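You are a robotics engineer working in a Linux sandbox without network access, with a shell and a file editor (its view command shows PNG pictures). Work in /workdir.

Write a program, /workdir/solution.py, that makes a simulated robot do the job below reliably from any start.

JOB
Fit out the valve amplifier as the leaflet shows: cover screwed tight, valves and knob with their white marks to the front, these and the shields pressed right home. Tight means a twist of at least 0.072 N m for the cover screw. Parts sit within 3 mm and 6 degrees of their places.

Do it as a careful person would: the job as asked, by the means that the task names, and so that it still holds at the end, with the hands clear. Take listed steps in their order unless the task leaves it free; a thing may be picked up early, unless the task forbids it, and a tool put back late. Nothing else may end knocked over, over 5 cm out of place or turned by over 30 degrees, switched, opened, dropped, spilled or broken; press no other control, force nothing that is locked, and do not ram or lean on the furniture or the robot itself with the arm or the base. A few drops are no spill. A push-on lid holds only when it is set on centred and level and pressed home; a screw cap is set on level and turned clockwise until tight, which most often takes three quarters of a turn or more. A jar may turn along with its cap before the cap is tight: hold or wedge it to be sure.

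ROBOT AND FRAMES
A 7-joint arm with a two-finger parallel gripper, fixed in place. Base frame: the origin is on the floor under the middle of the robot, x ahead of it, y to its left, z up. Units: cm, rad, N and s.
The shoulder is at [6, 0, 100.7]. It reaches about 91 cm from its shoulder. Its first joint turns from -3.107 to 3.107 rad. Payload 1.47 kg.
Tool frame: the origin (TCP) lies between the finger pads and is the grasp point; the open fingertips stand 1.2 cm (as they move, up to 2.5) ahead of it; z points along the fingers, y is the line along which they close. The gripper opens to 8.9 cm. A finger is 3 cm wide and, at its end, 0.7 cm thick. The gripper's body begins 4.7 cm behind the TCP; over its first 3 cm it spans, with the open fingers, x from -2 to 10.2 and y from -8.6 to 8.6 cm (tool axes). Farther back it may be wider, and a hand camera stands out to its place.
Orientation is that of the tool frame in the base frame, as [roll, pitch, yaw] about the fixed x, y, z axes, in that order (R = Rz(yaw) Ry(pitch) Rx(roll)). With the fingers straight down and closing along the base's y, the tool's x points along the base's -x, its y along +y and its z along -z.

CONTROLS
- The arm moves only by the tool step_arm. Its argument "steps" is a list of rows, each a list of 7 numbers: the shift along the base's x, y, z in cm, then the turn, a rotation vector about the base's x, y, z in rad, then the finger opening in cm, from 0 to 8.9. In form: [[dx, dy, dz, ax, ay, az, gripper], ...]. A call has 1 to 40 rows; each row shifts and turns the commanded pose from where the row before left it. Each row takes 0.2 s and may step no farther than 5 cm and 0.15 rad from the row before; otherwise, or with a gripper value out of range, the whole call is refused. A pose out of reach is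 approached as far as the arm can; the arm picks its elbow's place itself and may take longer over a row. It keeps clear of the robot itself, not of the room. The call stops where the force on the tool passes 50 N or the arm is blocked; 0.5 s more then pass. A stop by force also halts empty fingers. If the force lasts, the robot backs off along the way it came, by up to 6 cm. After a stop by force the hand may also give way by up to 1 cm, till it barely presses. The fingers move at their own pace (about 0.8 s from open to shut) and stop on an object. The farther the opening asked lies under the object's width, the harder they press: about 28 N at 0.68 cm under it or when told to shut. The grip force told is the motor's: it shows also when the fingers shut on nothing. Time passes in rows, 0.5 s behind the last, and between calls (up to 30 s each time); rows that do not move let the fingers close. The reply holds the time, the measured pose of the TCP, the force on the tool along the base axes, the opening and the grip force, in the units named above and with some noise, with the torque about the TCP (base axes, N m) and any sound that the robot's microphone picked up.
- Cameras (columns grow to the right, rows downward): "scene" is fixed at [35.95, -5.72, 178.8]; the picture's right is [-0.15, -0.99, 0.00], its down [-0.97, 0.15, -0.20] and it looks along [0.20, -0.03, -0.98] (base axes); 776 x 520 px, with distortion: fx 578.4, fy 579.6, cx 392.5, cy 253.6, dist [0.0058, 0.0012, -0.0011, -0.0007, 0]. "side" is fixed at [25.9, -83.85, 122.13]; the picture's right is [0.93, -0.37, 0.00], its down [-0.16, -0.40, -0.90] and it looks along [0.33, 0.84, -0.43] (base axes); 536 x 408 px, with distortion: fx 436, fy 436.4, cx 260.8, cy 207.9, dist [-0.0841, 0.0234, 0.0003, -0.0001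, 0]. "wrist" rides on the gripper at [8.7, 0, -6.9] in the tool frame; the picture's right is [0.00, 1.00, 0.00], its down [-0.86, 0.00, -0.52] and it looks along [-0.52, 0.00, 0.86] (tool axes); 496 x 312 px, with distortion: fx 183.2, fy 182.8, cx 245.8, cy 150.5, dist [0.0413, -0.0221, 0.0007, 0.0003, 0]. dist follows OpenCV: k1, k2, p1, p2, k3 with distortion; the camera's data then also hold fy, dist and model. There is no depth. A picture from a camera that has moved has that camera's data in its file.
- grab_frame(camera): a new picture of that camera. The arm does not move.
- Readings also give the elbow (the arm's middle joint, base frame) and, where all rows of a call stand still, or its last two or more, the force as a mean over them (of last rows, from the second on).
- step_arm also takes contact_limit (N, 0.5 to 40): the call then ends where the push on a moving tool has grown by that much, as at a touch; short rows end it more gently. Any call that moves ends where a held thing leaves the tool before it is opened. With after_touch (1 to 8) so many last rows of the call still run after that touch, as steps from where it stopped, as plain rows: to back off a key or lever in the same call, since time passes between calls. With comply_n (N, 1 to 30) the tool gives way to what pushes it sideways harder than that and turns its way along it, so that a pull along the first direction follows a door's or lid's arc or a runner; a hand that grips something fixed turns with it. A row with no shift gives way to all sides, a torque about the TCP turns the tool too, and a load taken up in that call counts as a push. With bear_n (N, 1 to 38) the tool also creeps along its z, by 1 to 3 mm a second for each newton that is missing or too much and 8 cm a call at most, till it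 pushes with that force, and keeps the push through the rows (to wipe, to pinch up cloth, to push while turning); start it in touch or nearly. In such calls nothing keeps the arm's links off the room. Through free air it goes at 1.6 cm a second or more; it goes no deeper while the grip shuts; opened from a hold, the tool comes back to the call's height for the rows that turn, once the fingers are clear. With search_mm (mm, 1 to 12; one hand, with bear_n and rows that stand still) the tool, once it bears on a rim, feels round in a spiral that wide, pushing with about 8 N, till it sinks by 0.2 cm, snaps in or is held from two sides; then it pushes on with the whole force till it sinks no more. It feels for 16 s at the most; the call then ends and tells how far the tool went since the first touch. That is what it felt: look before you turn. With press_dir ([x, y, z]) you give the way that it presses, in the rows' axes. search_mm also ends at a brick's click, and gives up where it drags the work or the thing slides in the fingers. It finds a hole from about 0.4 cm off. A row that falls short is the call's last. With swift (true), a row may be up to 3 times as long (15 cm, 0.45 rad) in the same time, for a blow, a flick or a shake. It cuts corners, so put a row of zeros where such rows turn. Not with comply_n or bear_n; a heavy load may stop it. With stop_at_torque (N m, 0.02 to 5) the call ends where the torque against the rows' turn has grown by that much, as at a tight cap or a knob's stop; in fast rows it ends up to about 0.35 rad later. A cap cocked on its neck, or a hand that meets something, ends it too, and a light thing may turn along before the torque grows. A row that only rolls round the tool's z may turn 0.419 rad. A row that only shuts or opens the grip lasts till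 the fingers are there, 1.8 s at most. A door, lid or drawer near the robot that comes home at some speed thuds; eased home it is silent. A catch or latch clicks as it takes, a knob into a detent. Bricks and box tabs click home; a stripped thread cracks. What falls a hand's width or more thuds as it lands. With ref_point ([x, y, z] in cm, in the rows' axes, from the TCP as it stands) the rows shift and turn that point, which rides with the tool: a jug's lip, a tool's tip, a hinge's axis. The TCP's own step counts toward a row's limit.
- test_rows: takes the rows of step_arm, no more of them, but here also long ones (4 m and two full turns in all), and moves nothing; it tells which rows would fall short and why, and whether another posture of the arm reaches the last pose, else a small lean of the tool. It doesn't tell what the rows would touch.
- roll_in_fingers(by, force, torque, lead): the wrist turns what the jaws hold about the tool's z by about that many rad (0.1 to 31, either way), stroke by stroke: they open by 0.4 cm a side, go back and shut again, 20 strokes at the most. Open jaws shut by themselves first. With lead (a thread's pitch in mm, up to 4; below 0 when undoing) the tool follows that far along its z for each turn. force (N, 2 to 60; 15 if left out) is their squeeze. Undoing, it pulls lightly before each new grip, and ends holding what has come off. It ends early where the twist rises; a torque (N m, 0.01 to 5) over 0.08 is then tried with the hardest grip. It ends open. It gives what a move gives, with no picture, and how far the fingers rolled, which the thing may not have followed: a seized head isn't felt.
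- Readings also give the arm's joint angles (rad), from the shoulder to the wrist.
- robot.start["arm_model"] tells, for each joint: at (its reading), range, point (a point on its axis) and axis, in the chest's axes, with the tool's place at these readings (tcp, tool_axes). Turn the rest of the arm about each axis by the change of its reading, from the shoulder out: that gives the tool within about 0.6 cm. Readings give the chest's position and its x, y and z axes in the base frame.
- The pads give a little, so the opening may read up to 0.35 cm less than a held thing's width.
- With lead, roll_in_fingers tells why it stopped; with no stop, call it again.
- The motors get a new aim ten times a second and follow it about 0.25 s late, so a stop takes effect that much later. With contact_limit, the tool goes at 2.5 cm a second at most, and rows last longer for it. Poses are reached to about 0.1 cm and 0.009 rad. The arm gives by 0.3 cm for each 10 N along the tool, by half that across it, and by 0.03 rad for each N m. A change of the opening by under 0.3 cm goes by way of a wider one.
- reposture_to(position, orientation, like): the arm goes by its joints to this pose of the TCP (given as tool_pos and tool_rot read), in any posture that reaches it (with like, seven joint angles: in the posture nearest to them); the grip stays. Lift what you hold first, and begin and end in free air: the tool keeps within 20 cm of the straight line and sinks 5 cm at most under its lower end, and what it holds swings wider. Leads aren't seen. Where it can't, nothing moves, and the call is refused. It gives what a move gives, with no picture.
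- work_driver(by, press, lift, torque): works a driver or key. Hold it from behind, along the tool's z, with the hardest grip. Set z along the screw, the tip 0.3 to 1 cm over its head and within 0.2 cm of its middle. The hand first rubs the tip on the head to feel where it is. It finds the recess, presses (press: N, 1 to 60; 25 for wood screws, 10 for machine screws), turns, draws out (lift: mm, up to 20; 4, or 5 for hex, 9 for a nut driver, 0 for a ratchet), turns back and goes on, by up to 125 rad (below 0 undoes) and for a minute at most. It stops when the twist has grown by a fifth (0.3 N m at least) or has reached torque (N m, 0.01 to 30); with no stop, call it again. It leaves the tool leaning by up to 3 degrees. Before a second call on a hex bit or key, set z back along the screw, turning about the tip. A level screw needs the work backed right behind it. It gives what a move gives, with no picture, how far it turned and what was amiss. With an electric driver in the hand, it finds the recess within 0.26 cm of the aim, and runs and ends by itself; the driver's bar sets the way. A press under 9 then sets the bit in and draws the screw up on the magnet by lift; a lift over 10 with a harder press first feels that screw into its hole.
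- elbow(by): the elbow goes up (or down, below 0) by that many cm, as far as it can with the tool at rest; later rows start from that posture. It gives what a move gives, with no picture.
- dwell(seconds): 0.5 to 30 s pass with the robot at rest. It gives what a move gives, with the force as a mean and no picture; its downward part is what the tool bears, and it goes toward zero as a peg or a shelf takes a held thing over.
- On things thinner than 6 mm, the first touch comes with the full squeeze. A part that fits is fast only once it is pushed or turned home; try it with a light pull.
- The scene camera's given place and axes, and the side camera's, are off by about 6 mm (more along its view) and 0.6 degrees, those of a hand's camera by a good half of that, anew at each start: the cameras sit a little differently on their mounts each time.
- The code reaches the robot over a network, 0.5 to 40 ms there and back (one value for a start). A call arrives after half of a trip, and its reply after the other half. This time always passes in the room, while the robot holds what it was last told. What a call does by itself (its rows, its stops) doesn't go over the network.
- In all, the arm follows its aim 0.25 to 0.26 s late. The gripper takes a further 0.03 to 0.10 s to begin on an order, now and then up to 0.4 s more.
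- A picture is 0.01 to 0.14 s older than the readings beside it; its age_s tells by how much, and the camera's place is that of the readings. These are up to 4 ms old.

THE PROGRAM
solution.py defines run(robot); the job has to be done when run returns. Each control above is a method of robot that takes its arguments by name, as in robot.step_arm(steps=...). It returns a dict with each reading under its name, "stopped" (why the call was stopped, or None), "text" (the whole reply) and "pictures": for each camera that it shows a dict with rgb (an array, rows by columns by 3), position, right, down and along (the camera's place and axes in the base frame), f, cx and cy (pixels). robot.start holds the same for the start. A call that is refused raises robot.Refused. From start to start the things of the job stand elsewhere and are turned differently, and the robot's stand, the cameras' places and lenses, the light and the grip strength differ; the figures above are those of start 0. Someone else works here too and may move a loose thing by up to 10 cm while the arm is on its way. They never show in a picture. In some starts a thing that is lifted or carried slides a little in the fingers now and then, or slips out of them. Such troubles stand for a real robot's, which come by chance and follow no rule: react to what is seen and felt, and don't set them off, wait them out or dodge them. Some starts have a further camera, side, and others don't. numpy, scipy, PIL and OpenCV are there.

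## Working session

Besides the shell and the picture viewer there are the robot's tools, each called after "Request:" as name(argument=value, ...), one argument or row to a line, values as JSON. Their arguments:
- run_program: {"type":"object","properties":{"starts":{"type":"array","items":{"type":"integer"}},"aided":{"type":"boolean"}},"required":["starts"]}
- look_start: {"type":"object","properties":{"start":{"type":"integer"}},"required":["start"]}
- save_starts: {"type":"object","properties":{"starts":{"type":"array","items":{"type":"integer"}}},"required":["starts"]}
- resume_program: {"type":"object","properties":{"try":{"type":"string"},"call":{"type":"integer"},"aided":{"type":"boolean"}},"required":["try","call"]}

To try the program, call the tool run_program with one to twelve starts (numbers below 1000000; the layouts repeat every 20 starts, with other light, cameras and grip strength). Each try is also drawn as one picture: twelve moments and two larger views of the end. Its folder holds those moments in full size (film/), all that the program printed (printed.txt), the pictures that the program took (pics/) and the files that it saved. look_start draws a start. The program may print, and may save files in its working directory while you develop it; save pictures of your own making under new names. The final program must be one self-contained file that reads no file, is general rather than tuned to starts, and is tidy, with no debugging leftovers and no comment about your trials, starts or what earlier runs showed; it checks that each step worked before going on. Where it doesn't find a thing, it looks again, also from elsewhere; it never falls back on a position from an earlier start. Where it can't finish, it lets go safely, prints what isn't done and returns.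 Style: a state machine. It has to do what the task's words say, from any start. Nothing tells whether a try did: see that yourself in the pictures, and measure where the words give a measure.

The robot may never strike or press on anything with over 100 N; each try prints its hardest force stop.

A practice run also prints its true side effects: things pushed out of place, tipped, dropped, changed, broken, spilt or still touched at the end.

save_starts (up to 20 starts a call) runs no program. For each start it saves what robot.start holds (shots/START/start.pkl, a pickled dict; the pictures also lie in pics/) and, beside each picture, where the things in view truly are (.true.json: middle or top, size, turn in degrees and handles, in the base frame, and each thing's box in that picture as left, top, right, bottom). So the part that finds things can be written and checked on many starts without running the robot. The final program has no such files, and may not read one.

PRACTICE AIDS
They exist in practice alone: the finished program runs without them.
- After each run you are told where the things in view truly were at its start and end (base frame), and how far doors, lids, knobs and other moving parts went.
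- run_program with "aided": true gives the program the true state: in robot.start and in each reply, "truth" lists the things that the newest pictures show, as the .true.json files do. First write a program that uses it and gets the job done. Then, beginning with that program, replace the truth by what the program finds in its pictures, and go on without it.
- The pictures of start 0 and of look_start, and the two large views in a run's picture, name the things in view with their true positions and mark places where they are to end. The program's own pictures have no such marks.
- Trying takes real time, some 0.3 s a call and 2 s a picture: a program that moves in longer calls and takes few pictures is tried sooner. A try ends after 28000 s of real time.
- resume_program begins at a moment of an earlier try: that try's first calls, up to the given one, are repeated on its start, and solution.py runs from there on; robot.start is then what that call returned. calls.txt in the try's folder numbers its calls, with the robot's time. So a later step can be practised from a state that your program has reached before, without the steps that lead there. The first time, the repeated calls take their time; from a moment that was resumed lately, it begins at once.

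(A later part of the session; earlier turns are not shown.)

View /workdir/v/a.png

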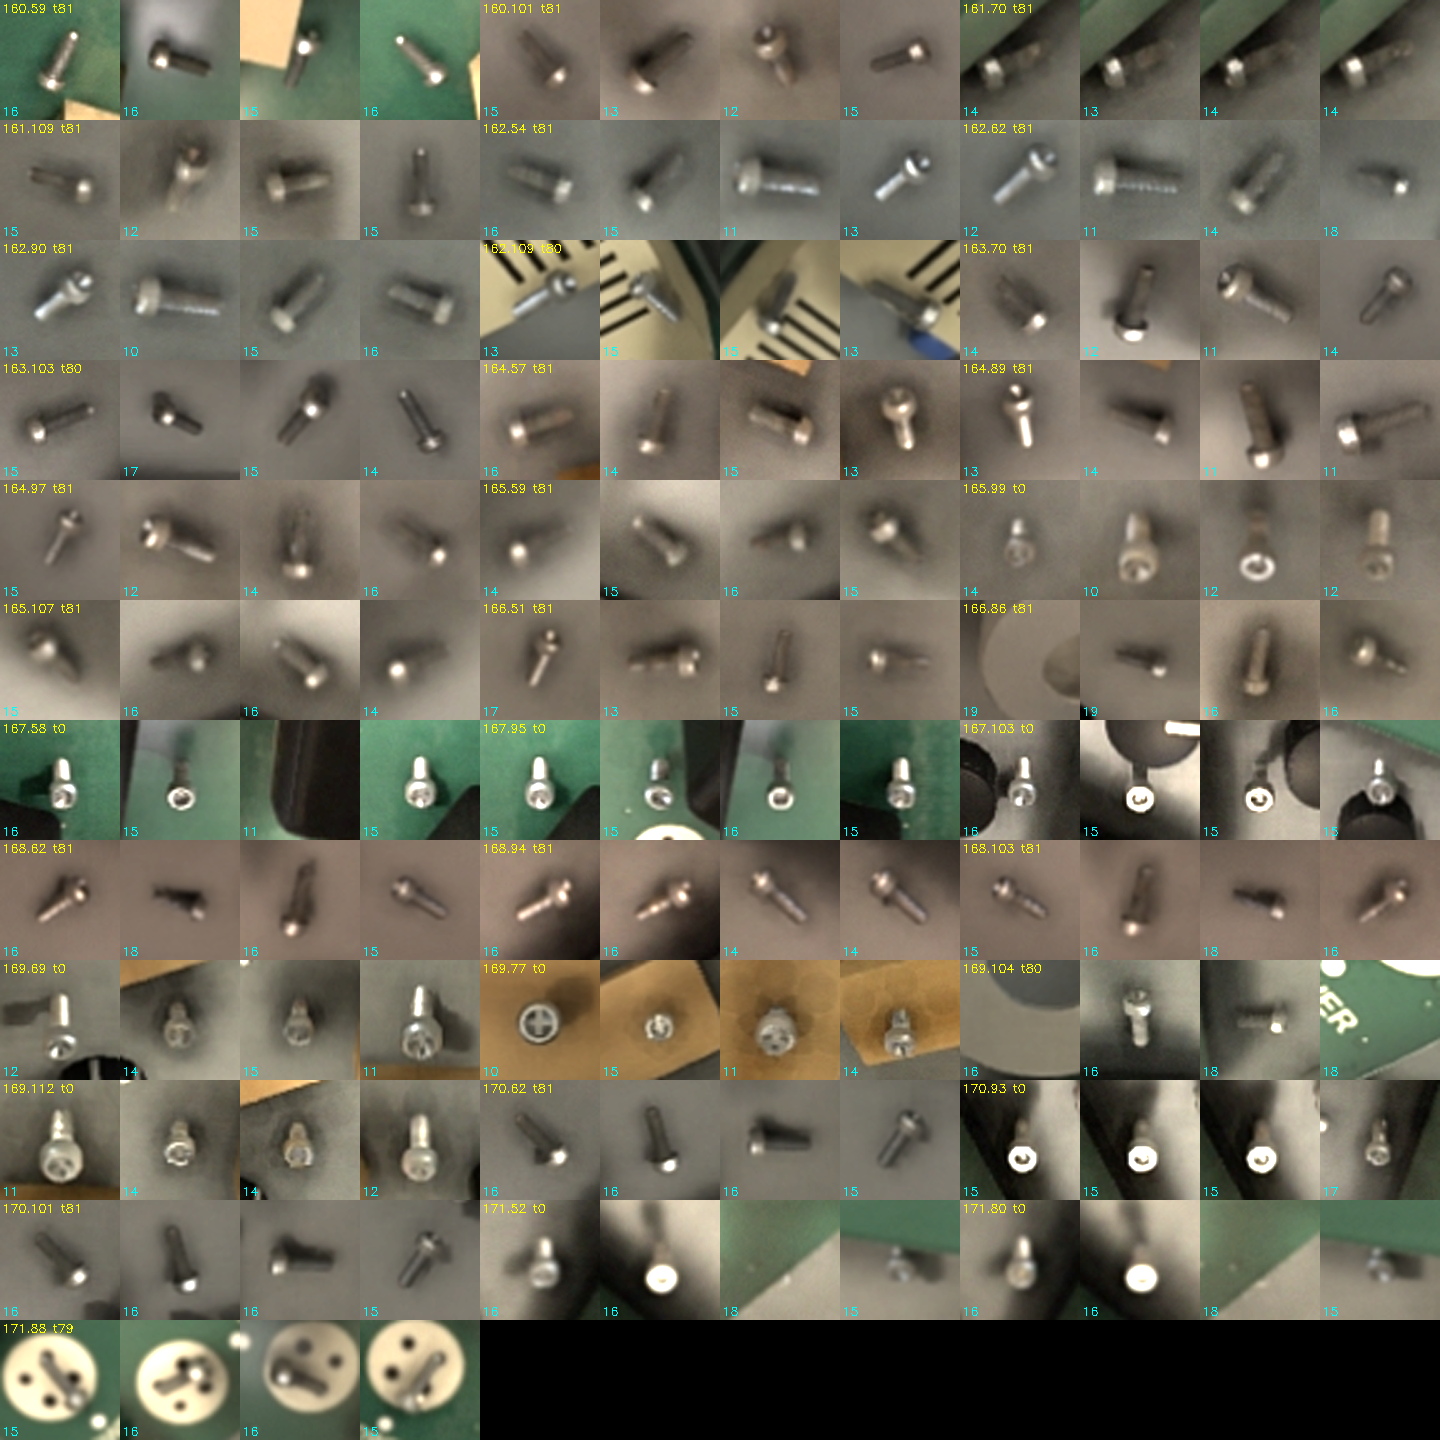

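```bash
cd /workdir; wc -l src/*; cat dev/mk.sh; cat src/f_job.py
```

```text
   306 src/a_head.py
   477 src/b_plan.py
   248 src/c_see.py
   375 src/d_fit.py
   274 src/e_arm.py
   690 src/f_job.py
  2370 total
#!/bin/bash
# mk.sh final | mk.sh "TIGHTEN=False; ..."
cd /workdir
if [ "$1" = final ]; then cat src/[a-z]_*.py > solution.py
else (cat src/[a-z]_*.py dev/tail.py; echo "$1") > solution.py; fi
python3 -m py_compile solution.py && wc -l solution.py


# ---------------------------------------------------------------------------------------------------- the job

# Spots that the hand's camera searches: how far beyond the chassis and how far to its left.
SWEEP_SPOTS = ((10, 28), (10, -28), (-6, 30), (-6, -30), (22, -8), (22, 12), (10, 48), (10, -48))
KNOB_TOLERANCE = math.radians(3.5)


class Odds:
    """How likely a hole is at each level offset from its site. Tries that miss it narrow that down."""
    SPOTS = np.stack(np.meshgrid(*[np.arange(-55, 56) * 0.02] * 2), -1)

    def __init__(self, yaw, spread, catch, middle=(0.0, 0.0)):
        """The spread is along the pads and across them; a try that is within catch of the hole finds it."""
        self.catch = catch
        self.odds = (4.0 + (((self.SPOTS - middle) @ rot_z(yaw)[:2, :2] / spread) ** 2).sum(2)) ** -3

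    def best(self):
        return self.SPOTS.reshape(-1, 2)[np.argmax(cv2.GaussianBlur(self.odds, (0, 0), 0.5 * self.catch / 0.02))]

    def missed(self, spot, by=0.0, by_less_than=math.inf):
        away = np.linalg.norm(self.SPOTS - spot, axis=2)
        self.odds[(away < max(by, self.catch)) | (away > by_less_than)] *= 0.15


class State(Enum):
    SURVEY = auto()
    CALIBRATE = auto()
    SWEEP = auto()
    NEXT = auto()
    LOCATE = auto()
    APPROACH = auto()
    GRASP = auto()
    CARRY = auto()
    SET_DOWN = auto()
    FEEL_IN = auto()
    DRIVE = auto()
    PRESS_IN = auto()
    RELEASE = auto()
    PRESS_TOP = auto()
    CHECK = auto()
    TURN_KNOB = auto()
    PUT_BACK = auto()
    SEEK = auto()
    INSPECT = auto()
    DRAG = auto()
    TUMBLE = auto()
    RECOVER = auto()
    GIVE_UP = auto()
    FINISH = auto()
    DONE = auto()


class Job:
    """The state machine. Each state is a method that does its step, checks it and names the next state."""
    TRIES = 10

    def __init__(self, robot):
        self.robot, self.world, self.arm = robot, World(), Arm(robot)
        self.kin = Kinematics(robot.start)
        self.planner, self.eyes = Planner(self.kin, self.world), Eyes(robot, self.arm, self.world)
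        self.steps, self.undone = list(STEPS), []
        self.surveys, self.troubles, self.shifts, self.calibrated = 0, 0, 0, False
        self.scene = None       # the newest picture of the fixed camera
        self.picture = None     # the newest picture of the part over its place
        self.part = None        # the part in work, as it last stood
        self.astray = False     # whether it stands badly at its place and is to be taken again
        self.lost = None        # where it was last known to be, while it is lost
        self.spots = []         # where it is to be looked for, and how far round each spot
        self.cramped = False    # whether the hand has had no room at it where it lies
        self.slide = None       # how it is to be dragged from there
        self.hold = None        # how it is to sit, or sits, in the fingers
        self.holding = False
        self.bias = None        # a hold as the camera showed it, and as it was
        self.yaw = 0.0          # the part's yaw at its place

    @property
    def action(self):
        return self.steps[0][0]

    @property
    def place(self):
        return self.steps[0][1]

    @property
    def site(self):
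        return self.part.foot if self.action == 'put back' else self.world.site(self.place)

    def run(self, state=State.SURVEY):
        while state is not State.DONE:
            self.planner.whim = 0.7 * self.troubles
            try:
                state = getattr(self, state.name.lower())()
            except (Trouble, self.robot.Refused) as trouble:
                print(f'{state.name.lower()}: {trouble}')
                self.troubles += 1
                last_resort = {State.GIVE_UP: State.FINISH, State.FINISH: State.DONE}
                state = last_resort.get(state, State.RECOVER if self.troubles < self.TRIES else State.GIVE_UP)
        if self.undone:
            print('Not done: ' + ', '.join(f'{action} the {place.name}' for action, place in self.undone))
        else:
            print('The amplifier is fitted out.')

    # ------------------------------------------------------------------------------------------------ moves

    def go(self, pose):
        """Go to a pose by a path that keeps clear."""
        spheres = hand_spheres(max(self.arm.gap, self.arm.opening))
        if self.holding:
            spheres = np.r_[spheres, self.hold.spheres()]
        path = self.planner.route(self.arm.pose, self.arm.joints[6], pose, spheres, self.hold.kind if self.holding else None)
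        if path is None:
            raise NoWay('there is no clear way')
        arrived = self.arm.follow(path)
        row = int(np.argmin(np.linalg.norm(path[:, :3] - self.arm.position, axis=1)))
        if self.holding:        # a slip is felt some rows late
            self.check_grip(path[max(row - 4, 0), :3])
        if not arrived:
            reason = self.arm.reply['stopped'] or 'out of reach'
            self.arm.line(path[max(row - 2, 0)], pace=1.0, touch=15.0)
            raise Trouble(f'the arm was stopped on its way: {reason}')

    def go_to_see(self, spot, height, side=None, slant=0.4):
        """Bring the hand's camera over a spot; tells whether that could be done."""
        try:
            self.go(self.planner.view(spot, self.arm.pose, height, side, slant))
        except NoWay:
            return False
        return True

    def rise_to(self, z):
        """Go straight up till the TCP is at least that high."""
        self.arm.line(shifted(self.arm.pose, UP * max(z - self.arm.position[2], 0.3)), pace=1.5)

    def park(self, choice=0):
        """Draw the arm back to where it hides least of the work from the fixed camera, or to the next best place."""
        data, here = self.robot.start['pictures']['scene'], self.kin.polar(self.arm.pose, self.arm.joints[6])
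        eye, along = np.array(data['position']), np.array(data['along'])
        middle = eye + along * (BENCH_Z - eye[2]) / along[2] if self.world.chassis is None else self.world.chassis.foot
        azimuth = self.kin.azimuth(middle)
        sights = unit(middle + np.outer(np.arange(-40, 41, 10), rot_z(azimuth)[:, 1]) - eye)

        def in_the_way(polar):
            wrist = self.kin.from_polar(polar)[:3] + UP * 25.0
            return np.maximum(16.0 - np.linalg.norm(np.cross(wrist - eye, sights), axis=1), 0).sum() + abs(polar[0] - here[0])

        parks = sorted((np.array([azimuth + side, 30.0, BENCH_Z + 31.0, np.clip(here[3], -1.7, 1.7), 0.0])
                        for side in (-0.9, 0.0, 0.9)), key=in_the_way)
        park = parks[choice % len(parks)]
        if self.calibrated:
            self.go(self.kin.from_polar(park))
        elif not self.arm.follow(self.planner.between([here, park])):
            raise Trouble('the arm cannot draw back')
        self.raise_elbow()

    def raise_elbow(self):
        """In free air, bring an elbow that has drifted aside back to where the planner takes it to be."""
        joints = self.kin.solve(self.arm.pose[None])[0][0]
        if 0.15 < np.abs(joints - self.arm.joints)[3:].max() < 1.5 and abs(joints[6]) < MAX_ROLL + 0.2:
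            self.arm.reposture(joints)

    def check_grip(self, last_seen=None):
        if abs(self.arm.gap - self.hold.width + 0.1) > 0.35:
            if self.holding:
                self.lost = self.arm.position if last_seen is None else last_seen
            self.holding = False
            raise Trouble(f'the {self.hold.kind} is not in the fingers')

    def foot_height(self):
        """Height of the held part's foot over its site."""
        return self.arm.at(self.hold.foot)[2] - self.site[2]

    def foot_offset(self):
        """How far the held part's foot is off its site, along x and y."""
        return (self.arm.at(self.hold.foot) - self.site)[:2]

    def over(self, height, offset=(0.0, 0.0), twist=0.0):
        """The hand pose that has the held part's foot that high over its site."""
        return self.hold.pose(self.site + np.r_[offset, height], self.yaw + twist)

    def poise(self, offset):
        """Bring the held part down its site's axis, to just over where it meets; tells whether it touched nothing."""
        arm, place = self.arm, self.place
        high = place.clear > place.meet + 0.5 and self.foot_height() > place.clear - 1.0
        if self.foot_height() < place.meet + 0.2:
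            arm.line(shifted(arm.pose, UP * (place.meet + 0.4 - self.foot_height())), pace=0.3, touch=12.0)
        for gate in [place.clear + 0.5] * bool(high) + [place.meet + 0.4]:
            if not arm.line(self.over(gate, offset), pace=0.4, touch=3.0):
                return False
            arm.align(self.over(gate, offset), self.hold.foot, 0.06)
        return True

    def lower(self, offset=(0.0, 0.0)):
        """Lower the held part until it touches."""
        if self.poise(offset):
            self.arm.line(self.over(self.place.home - 0.6, offset), pace=0.12, touch=3.0)

    def push(self, offset, limits):
        """Press in small steps until the part snaps home or resists, then ease off. The limits hold outside and inside.

        Till it touches, the part is kept on its aim; from then on the hand goes where the seat leads it.
        Tells whether it bore on anything."""
        arm, place, touched = self.arm, self.place, False
        for _ in range(60):
            depth = place.meet - self.foot_height()
            if arm.snapped or self.foot_height() < place.home - 0.5 or arm.load > np.interp(depth, (0.1, 0.5), limits):
                break
            touched = touched or arm.load > 1.5 or depth > 0.3
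            down = DOWN * (0.12 if arm.load < 4.0 else 0.08)
            if touched:
                arm.give_way(down, self.hold.foot if self.holding else None)
            else:
                arm.nudge(down + 0.6 * np.r_[offset - self.foot_offset(), 0.0])
        load = arm.load
        arm.nudge(UP * GIVE * max(load - 1.0, 0.0))
        return load > 1.5

    def run_down(self, weight):
        """Load the screwdriver and let it run while it sinks; tells whether the screw has got tight."""
        arm, spot, stalls, sunk = self.arm, self.foot_offset(), 0, math.inf
        for _ in range(8):
            if arm.load - weight < 4.5:
                arm.nudge(np.r_[0.7 * (spot - self.foot_offset()), -0.08])      # under load the arm creeps sideways
        while sunk > 0.08 or stalls == 1:
            before = self.foot_height()
            stalls = stalls + 1 if arm.run_screwdriver() else 0
            self.check_grip()
            sunk = before - self.foot_height()
            if stalls > 1 or (stalls and self.foot_height() < self.place.home + 0.15):
                return True
        return False

    def look_holding(self):
        """Measure how the part sits in the fingers; returns the picture, less what the part hides."""
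        picture = self.eyes.hand()
        seen = self.eyes.held(picture, self.hold)
        if seen is not None:
            seen = seen.moved(*self.bias)
            if seen.kind != 'tool' or math.dist(seen.foot, self.hold.foot) > 0.25:      # its far tip is measured roughly
                self.hold = seen
        self.eyes.mask(picture, self.hold.spheres())
        return picture

    def follow_chassis(self, seen, doubt):
        """Take over a new measure of the chassis if it differs by more than its doubt; tells whether it did."""
        place = self.place
        moved = math.dist(seen.point(place.u, place.v, DECK), self.world.site(place)) > doubt
        if moved or abs(wrap(seen.yaw - self.world.chassis.yaw)) > 0.1 * doubt:
            self.world.chassis = seen
        return seen is self.world.chassis

    def step_done(self):
        self.steps.pop(0)
        self.troubles, self.shifts = 0, 0
        return State.NEXT

    def take_again(self, part, reason):
        """The part stands badly at its place, and counts as a loose one again."""
        self.world.fitted.remove(self.place)
        self.world.loose.append(part)
        self.part, self.astray = part, True
        raise Trouble(reason)

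    # ----------------------------------------------------------------------------------------------- states

    def survey(self):
        """Find the chassis and the loose things with the fixed camera."""
        self.park(self.surveys)
        self.surveys += 1
        self.scene = self.eyes.fixed()
        if self.calibrated:
            chassis = self.eyes.refind_chassis(self.scene)
            if chassis is not None:
                self.follow_chassis(chassis, 1.0)
        else:
            chassis = find_chassis(self.scene, self.scene.on_level(self.scene.centre, self.world.bench), 55.0)
            if chassis is None:
                raise Trouble('the chassis is not in sight')
            self.world.chassis = chassis
        self.eyes.take_stock(self.scene, self.world.chassis.foot, 55.0)
        return State.SWEEP if self.calibrated else State.CALIBRATE

    def calibrate(self):
        """Measure the chassis and the hand camera's mount from three views, then correct the fixed camera."""
        sign, pictures = math.copysign(1.0, -self.arm.joints[6]), []
        for yaw, tilt in ((1.7 * sign, -0.1), (0.0, 0.35), (-1.7 * sign, 0.2)):
            target = self.world.chassis.point(-1.5, 0.0, DECK)
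            self.go(self.planner.view(target, self.arm.pose, 21.0, yaws=[yaw], tilts=[tilt]))
            pictures.append(self.eyes.hand())
        chassis = find_chassis(pictures[1], self.world.chassis.foot, 14.0)
        if chassis is None:
            raise Trouble('the chassis is not where it was seen')
        self.eyes.mount, self.world.chassis, miss = calibrate(pictures, chassis, self.eyes.mount)
        if miss > 0.4:
            raise Trouble('the views of the chassis do not agree')
        self.calibrated = True
        self.eyes.correct(self.scene)
        self.eyes.take_stock(self.scene, self.world.chassis.foot, 55.0)
        return State.SWEEP

    def sweep(self):
        """Search round the chassis with the hand's camera for what is still missing."""
        world = self.world
        needed = {HOLDER.get(place.kind, place.kind) for _, place in self.steps}
        outward = rot_z(self.kin.azimuth(world.chassis.foot))
        small = [thing.foot for thing in world.loose if thing.kind in ('cover', 'shield', 'block', 'knob')]
        middle = np.mean(small or [world.chassis.foot], axis=0)
        spots = [world.chassis.foot + outward @ (*spot, 0.0) for spot in SWEEP_SPOTS]
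        for spot in sorted(spots, key=lambda spot: math.dist(spot, middle)):
< truncated lines 325-423 >
...VE}.get(self.place.kind, State.PRESS_IN)

    def set_down(self):
        """Lower the cover to the deck, and centre it on its posts from just above."""
        self.lower()
        rest = self.foot_height()
        if abs(rest) > 0.4:
            raise Trouble('the cover does not come down on the deck')
        self.arm.align(self.over(rest + 0.1), self.hold.foot, 0.025)
        self.check_grip()
        return State.RELEASE

    def feel_in(self):
        """Peck with the screw until it is in the cover's hole, then slide it over the post until it drops in."""
        arm, place = self.arm, self.place
        cover = fit_thing(self.picture, self.world.at_home(PLACES[0]), 0.6, 0.1)
        hole = self.world.hole_offset(cover, place) * (cover.score > 0.5)       # the fingers may hide the cover
        spread = (0.16, 0.11)       # the screw leans most easily along the pads
        in_cover = Odds(arm.pose[3], spread, 0.13, hole * max(1 - 0.06 / max(np.linalg.norm(hole), 1e-6), 0))
        in_post = Odds(arm.pose[3], spread, 0.08)
        arm.line(self.over(place.clear + 0.5, in_cover.best()), touch=3.0)
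        for _ in range(20):
            if self.foot_height() > POST + 0.1:
                arm.align(self.over(place.meet + 0.25, in_cover.best()), self.hold.foot, 0.05)
                arm.line(self.over(place.home - 0.2, in_cover.best()), pace=0.1, touch=2.5)
            else:
                arm.bear(2.5, rows=7, slide=in_post.best() - self.foot_offset())
            if self.foot_height() < POST - 0.15:
                break
            (in_cover if self.foot_height() > POST + 0.1 else in_post).missed(self.foot_offset())
        if self.foot_height() > place.home + 0.15:
            arm.bear(3.0, rows=10)
        self.check_grip()
        if not -0.25 < self.foot_height() - place.home < 0.4 or np.linalg.norm(self.foot_offset()) > 0.4:
            raise Trouble(f'the {place.name} does not drop into its post')
        return State.RELEASE

    def drive(self):
        """Feel for the screw's recess with the bit, and run the screw down until the twist has reached its mark."""
        arm, place = self.arm, self.place
        arm.nudge(np.zeros(3))
        odds, weight = Odds(arm.pose[3], (0.25, 0.14), 0.17), arm.load
        for _ in range(10):
            self.lower(odds.best())
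            spot, on_head = self.foot_offset(), self.foot_height() > place.home + 0.15
            tight = self.run_down(weight)
            arm.line(shifted(arm.pose, UP * (place.clear + 0.6 - self.foot_height())), pace=0.3)
            if tight:
                return self.step_done()
            odds.missed(spot, *((0.0, 0.65) if on_head else (0.4,)))
            self.look_holding()
        raise Trouble(f'the {place.name} does not get tight')

    def press_in(self):
        """Set the part on its socket or shaft and press until it snaps home, or at least stands well in."""
        odds, yaw, keyed = Odds(self.arm.pose[3], (0.12, 0.08), 0.15), self.yaw, self.place.kind in VALVES
        for twist in (0.0, 0.09, -0.09, 0.0, 0.0, 0.0, 0.16, -0.16):
            self.yaw = yaw + twist * keyed
            spot = odds.best() if self.yaw == yaw else np.zeros(2)
            self.poise(spot)
            borne = self.push(spot, (9.0, 16.0) if keyed else (7.0, 11.0))
            self.check_grip()
            if self.yaw == yaw:
                odds.missed(self.foot_offset())
            if not self.arm.snapped:
                self.look_holding()
            if self.arm.snapped or (borne and self.foot_height() < self.place.meet - 0.6):
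                return State.RELEASE
        raise Trouble(f'the {self.place.name} does not go in')

    def let_go(self, part):
        self.arm.fingers(self.hold.opening)
        self.holding = False
        self.rise_to(part.foot[2] + KINDS[part.kind].height + 5.0)

    def release(self):
        self.world.fitted.append(self.place)
        self.let_go(self.world.at_home(self.place))
        return State.CHECK if self.arm.snapped or self.place.kind in ('cover', 'screw') else State.PRESS_TOP

    def press_top(self):
        """Press on a part that is in but not home with the shut fingertips."""
        grip, self.hold = self.hold, self.planner.choose_press(self.hold, self.place, self.yaw)
        self.arm.fingers(0.0)
        self.arm.line(self.over(self.place.meet + 0.8))
        self.lower()
        self.push(np.zeros(2), (14.0, 28.0))
        part = Thing(grip.kind, self.site + UP * self.foot_height(), self.yaw)
        self.rise_to(self.arm.position[2] + 4.0)
        self.hold = grip
        if not self.arm.snapped:
            self.take_again(part, f'the {self.place.name} does not snap home')
        return State.CHECK

    def check(self):
        """Look at the part in its place. A valve or shield that has snapped in is home, and can only face the right way."""
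        place, home = self.place, self.world.at_home(self.place)
        if place.kind in VALVES or place.kind == 'shield':
            return self.step_done()
        seen, whole = self.eyes.part(self.eyes.hand(), home, 0.5)
        if not whole:
            self.go(self.planner.view(home.foot, self.arm.pose, 20.0, side=self.troubles * 2.0))
            seen, whole = self.eyes.part(self.eyes.hand(), home, 0.5)
        if not whole:
            raise Trouble(f'the {place.name} does not show at its place')
        if place.kind == 'cover' and max(np.linalg.norm(self.world.hole_offset(seen, head)) for head in HEADS) > 0.22:
            self.take_again(replace(seen, yaw=self.yaw + wrap(seen.yaw - home.yaw)), 'the cover is off its posts')
        if place.kind == 'knob' and abs(wrap(seen.yaw - home.yaw)) > KNOB_TOLERANCE:
            self.part = replace(home, yaw=seen.yaw)
            return State.TURN_KNOB
        return self.step_done()

    def turn_knob(self):
        """Take the knob again and turn its mark to the front."""
        arm, knob = self.arm, self.part
        error = wrap(knob.yaw - self.yaw)
        arm.opening = self.hold.opening
        self.go(self.over(self.place.clear + 2.0))
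        if arm.line(self.over(self.place.home + 0.15), touch=4.0):
            arm.align(self.over(self.place.home + 0.15), self.hold.foot, 0.06)
            arm.fingers(self.hold.width - 1.0)
            arm.line(self.over(self.place.home + 0.15, twist=-error))
        self.let_go(knob)
        self.troubles += 1
        return State.CHECK if self.troubles < self.TRIES else State.GIVE_UP

    def put_back(self):
        """Stand the held part where it came from; if that is a holder, look first whether it has been moved."""
        arm, world, place = self.arm, self.world, self.place
        self.yaw = self.part.yaw
        if self.part.hole is not None and self.troubles % 4 < 3:
            kind, number = self.part.hole
            former, = world.of_kind(kind)
            short = self.hold.hidden_ahead(15.0) + 3.0 * (self.troubles % 4)
            self.go(self.over(15.0, -short * rot_z(self.yaw - self.hold.spin)[:2, 0]))
            found = self.eyes.take_stock(self.look_holding(), former.foot, 14.0, [kind])
            if not found:
                raise Trouble(f'the {kind} is not in sight')
            foot = found[0].point(*HOLES[kind][number][1:])
            if math.dist(foot, self.part.foot) > 0.5:
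                self.part = replace(self.part, foot=foot, yaw=self.part.yaw + wrap(found[0].yaw - former.yaw))
                self.yaw = self.part.yaw
        self.go(self.over(place.clear + 1.5))
        odds = Odds(arm.pose[3], (0.4, 0.25), 0.45)
        for _ in range(5):
            self.lower(odds.best())
            odds.missed(self.foot_offset())
            if self.part.hole is not None and self.foot_height() > 0.6:
                arm.feel_round()
            self.check_grip()
            if abs(self.foot_height()) < 0.6:
                self.let_go(self.part)
                world.restore(self.part)
                return self.step_done()
        raise Trouble(f'the {place.name} does not go back')

    def seek(self):
        """List where a lost part may be: where the fixed camera shows something new, or else round where it was lost."""
        world, kind = self.world, self.place.kind
        near = next((thing.foot for thing in world.of_kind(kind)), self.site) if self.lost is None else self.lost
        world.loose = [thing for thing in world.loose
                       if thing.kind not in WAYS[kind] or (thing.score and not thing.is_like(self.part))]
        self.park(self.troubles // 3)
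        self.scene = self.eyes.fixed()
        self.eyes.take_stock(self.scene, near, 25.0, [other for other in ('shield', 'block', 'knob') if other != kind])
        reach = min(1.5 * KINDS[kind].width, 7.0)
        spots = self.eyes.novelties(self.scene, kind, near, 2 + self.troubles // 2)
        self.spots = [(spot, reach) for spot in spots if world.away(spot) < 12.0]
        self.spots.insert(1, (world.ground(near[None])[0], 2 * reach))
        return State.INSPECT

    def inspect(self):
        """Look at the next of those spots from four sides. If the part is there, choose a hold for the way that it lies."""
        world, kind = self.world, self.place.kind
        spot, reach = self.spots.pop(0)
        self.arm.opening = 8.9
        self.raise_elbow()
        height = 17.0 + max(KINDS[way].height for way in WAYS[kind])
        sides = self.kin.azimuth(spot) + np.array([2.3, 0.8, -0.8, -2.3]) * math.copysign(1.0, -self.arm.joints[6])
        pictures = [self.eyes.hand() for side in sides + 0.3 * (self.troubles % 3 - 1) if self.go_to_see(spot, height, side, 0.7)]
        guesses = [thing for thing in world.seats(kind) if math.dist(thing.foot[:2], spot[:2]) < reach + 2.0]
        part = Hunt(pictures, world).find(kind, spot, reach, guesses) if len(pictures) > 1 else Thing(kind, spot)
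        if part.score < Hunt.PROOF[kind]:
            if self.spots:
                return State.INSPECT
            raise Trouble(f'the lost {kind} is not found')
        if math.dist(part.foot[:2], spot[:2]) > 5.0:
            self.spots.insert(0, (part.foot, 3.5))
            return State.INSPECT
        marks = [mark for picture in pictures if (mark := self.eyes.mark(picture, part.kind, part.foot, np.eye(3))) is not None]
        part.yaw = min(marks, key=lambda mark: np.abs(wrap(np.array(marks) - mark)).sum(), default=part.yaw)
        cost, self.hold, self.part = self.planner.choose_take(part, self.place)
        self.lost = part.foot
        drag = self.planner.choose_drag(self.part, self.place) if cost > MAKESHIFT or self.cramped else None
        world.loose.append(self.part)
        if drag:
            self.hold, self.slide = drag
            return State.DRAG
        if self.hold is None:
            raise Trouble(f'the hand has no room at the {part.kind}')
        self.arm.opening = self.hold.opening
        self.go(self.planner.hover(self.hold.pose(self.part.foot, self.part.yaw), self.part))
        self.raise_elbow()
        return State.GRASP

    def drag(self):
        """Press the shut fingertips on a part that the hand cannot take, and draw it to where there is more room."""
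        arm, part, self.cramped = self.arm, self.part, False
        pose = self.hold.pose(part.foot, part.yaw)
        arm.opening = 0.0
        self.go(shifted(pose, UP * 5.0))
        self.raise_elbow()
        arm.line(shifted(pose, DOWN * 0.8), pace=0.3, touch=3.0)
        if arm.position[2] > pose[2] + 0.8:
            raise Trouble(f'the hand touched something on its way to the {part.kind}')
        arm.bear(8.0, rows=20, slide=(self.slide + 0.6 * unit(self.slide))[:2])      # the part lags behind
        return self.look_again(part.foot + self.slide)

    def look_again(self, spot):
        """Rise from a fallen part that has been moved to a spot, and inspect it there."""
        self.rise_to(self.world.bench + 17.0)
        self.world.loose = [thing for thing in self.world.loose if thing is not self.part]
        self.lost, self.spots, self.shifts = spot, [(spot, 3.5)], self.shifts + 1
        if self.shifts % 4 == 0:
            raise Trouble(f'the {self.place.name} does not stand up')
        return State.INSPECT

    def tumble(self):
        """Set a fallen part down on free ground, a quarter turn nearer to upright."""
        _, spot, rest = self.planner.choose_rest(self.hold, self.arm.position)
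        if spot is None:
            raise Trouble(f'there is no room to set the {self.hold.kind} down')
        self.go(shifted(rest, UP * 2.5))
        self.raise_elbow()
        self.arm.line(shifted(rest, DOWN * 1.5), pace=0.2, touch=3.0)
        self.check_grip()
        if self.arm.position[2] > rest[2] + 1.5:
            raise Trouble(f'something is in the way of the {self.hold.kind}')
        self.let_go(self.part)
        return self.look_again(spot)

    def recover(self):
        """Get clear, look at the chassis or the whole bench anew, and take up the step again."""
        arm = self.arm
        if self.holding:
            self.check_grip()
            free = not arm.snapped and arm.line(shifted(arm.pose, UP * max(self.place.clear + 2.0 - self.foot_height(), 0.3)),
                                                pace=0.3, touch=20.0)
            if not free and self.action == 'fit' and np.linalg.norm(self.foot_offset()) < 0.6:
                return State.RELEASE
            self.rise_to(arm.position[2] + self.world.bench + 18.0 - arm.at(self.hold.foot)[2])
            chassis = self.eyes.refind_chassis(self.look_holding())
            if chassis is not None:
                self.follow_chassis(chassis, 0.45)
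            return State.NEXT
        arm.fingers(max(arm.opening, arm.gap + 1.4))
        if self.part is not None and math.dist(arm.position[:2], self.part.foot[:2]) < 4.0:
            arm.line(max(arm.pose, self.planner.hover(arm.pose, self.part), key=lambda pose: pose[2]))
        self.rise_to(self.world.bench + 20.0)
        return State.NEXT if self.calibrated and (self.troubles % 2 or self.lost is not None) else State.SURVEY

    def give_up(self):
        """Leave the rest undone. What is held goes back where it stood or, failing that, is set down where it is."""
        self.undone += [step for step in self.steps if step not in self.undone]
        if self.holding and self.action != 'put back':
            self.steps, self.troubles = [('put back', way_back(self.place.name, self.hold.kind))], 0
            return State.RECOVER
        if self.holding:
            self.arm.line(shifted(self.arm.pose, UP * (self.world.bench - 0.5 - self.arm.at(self.hold.foot)[2])), touch=3.0)
            self.arm.fingers(self.hold.opening)
            self.holding = False
        return State.FINISH

    def finish(self):
        """Leave the hand open and clear of the work."""
        self.rise_to(self.world.bench + 26.0)
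        self.park()
        return State.DONE


def run(robot):
    Job(robot).run()
```

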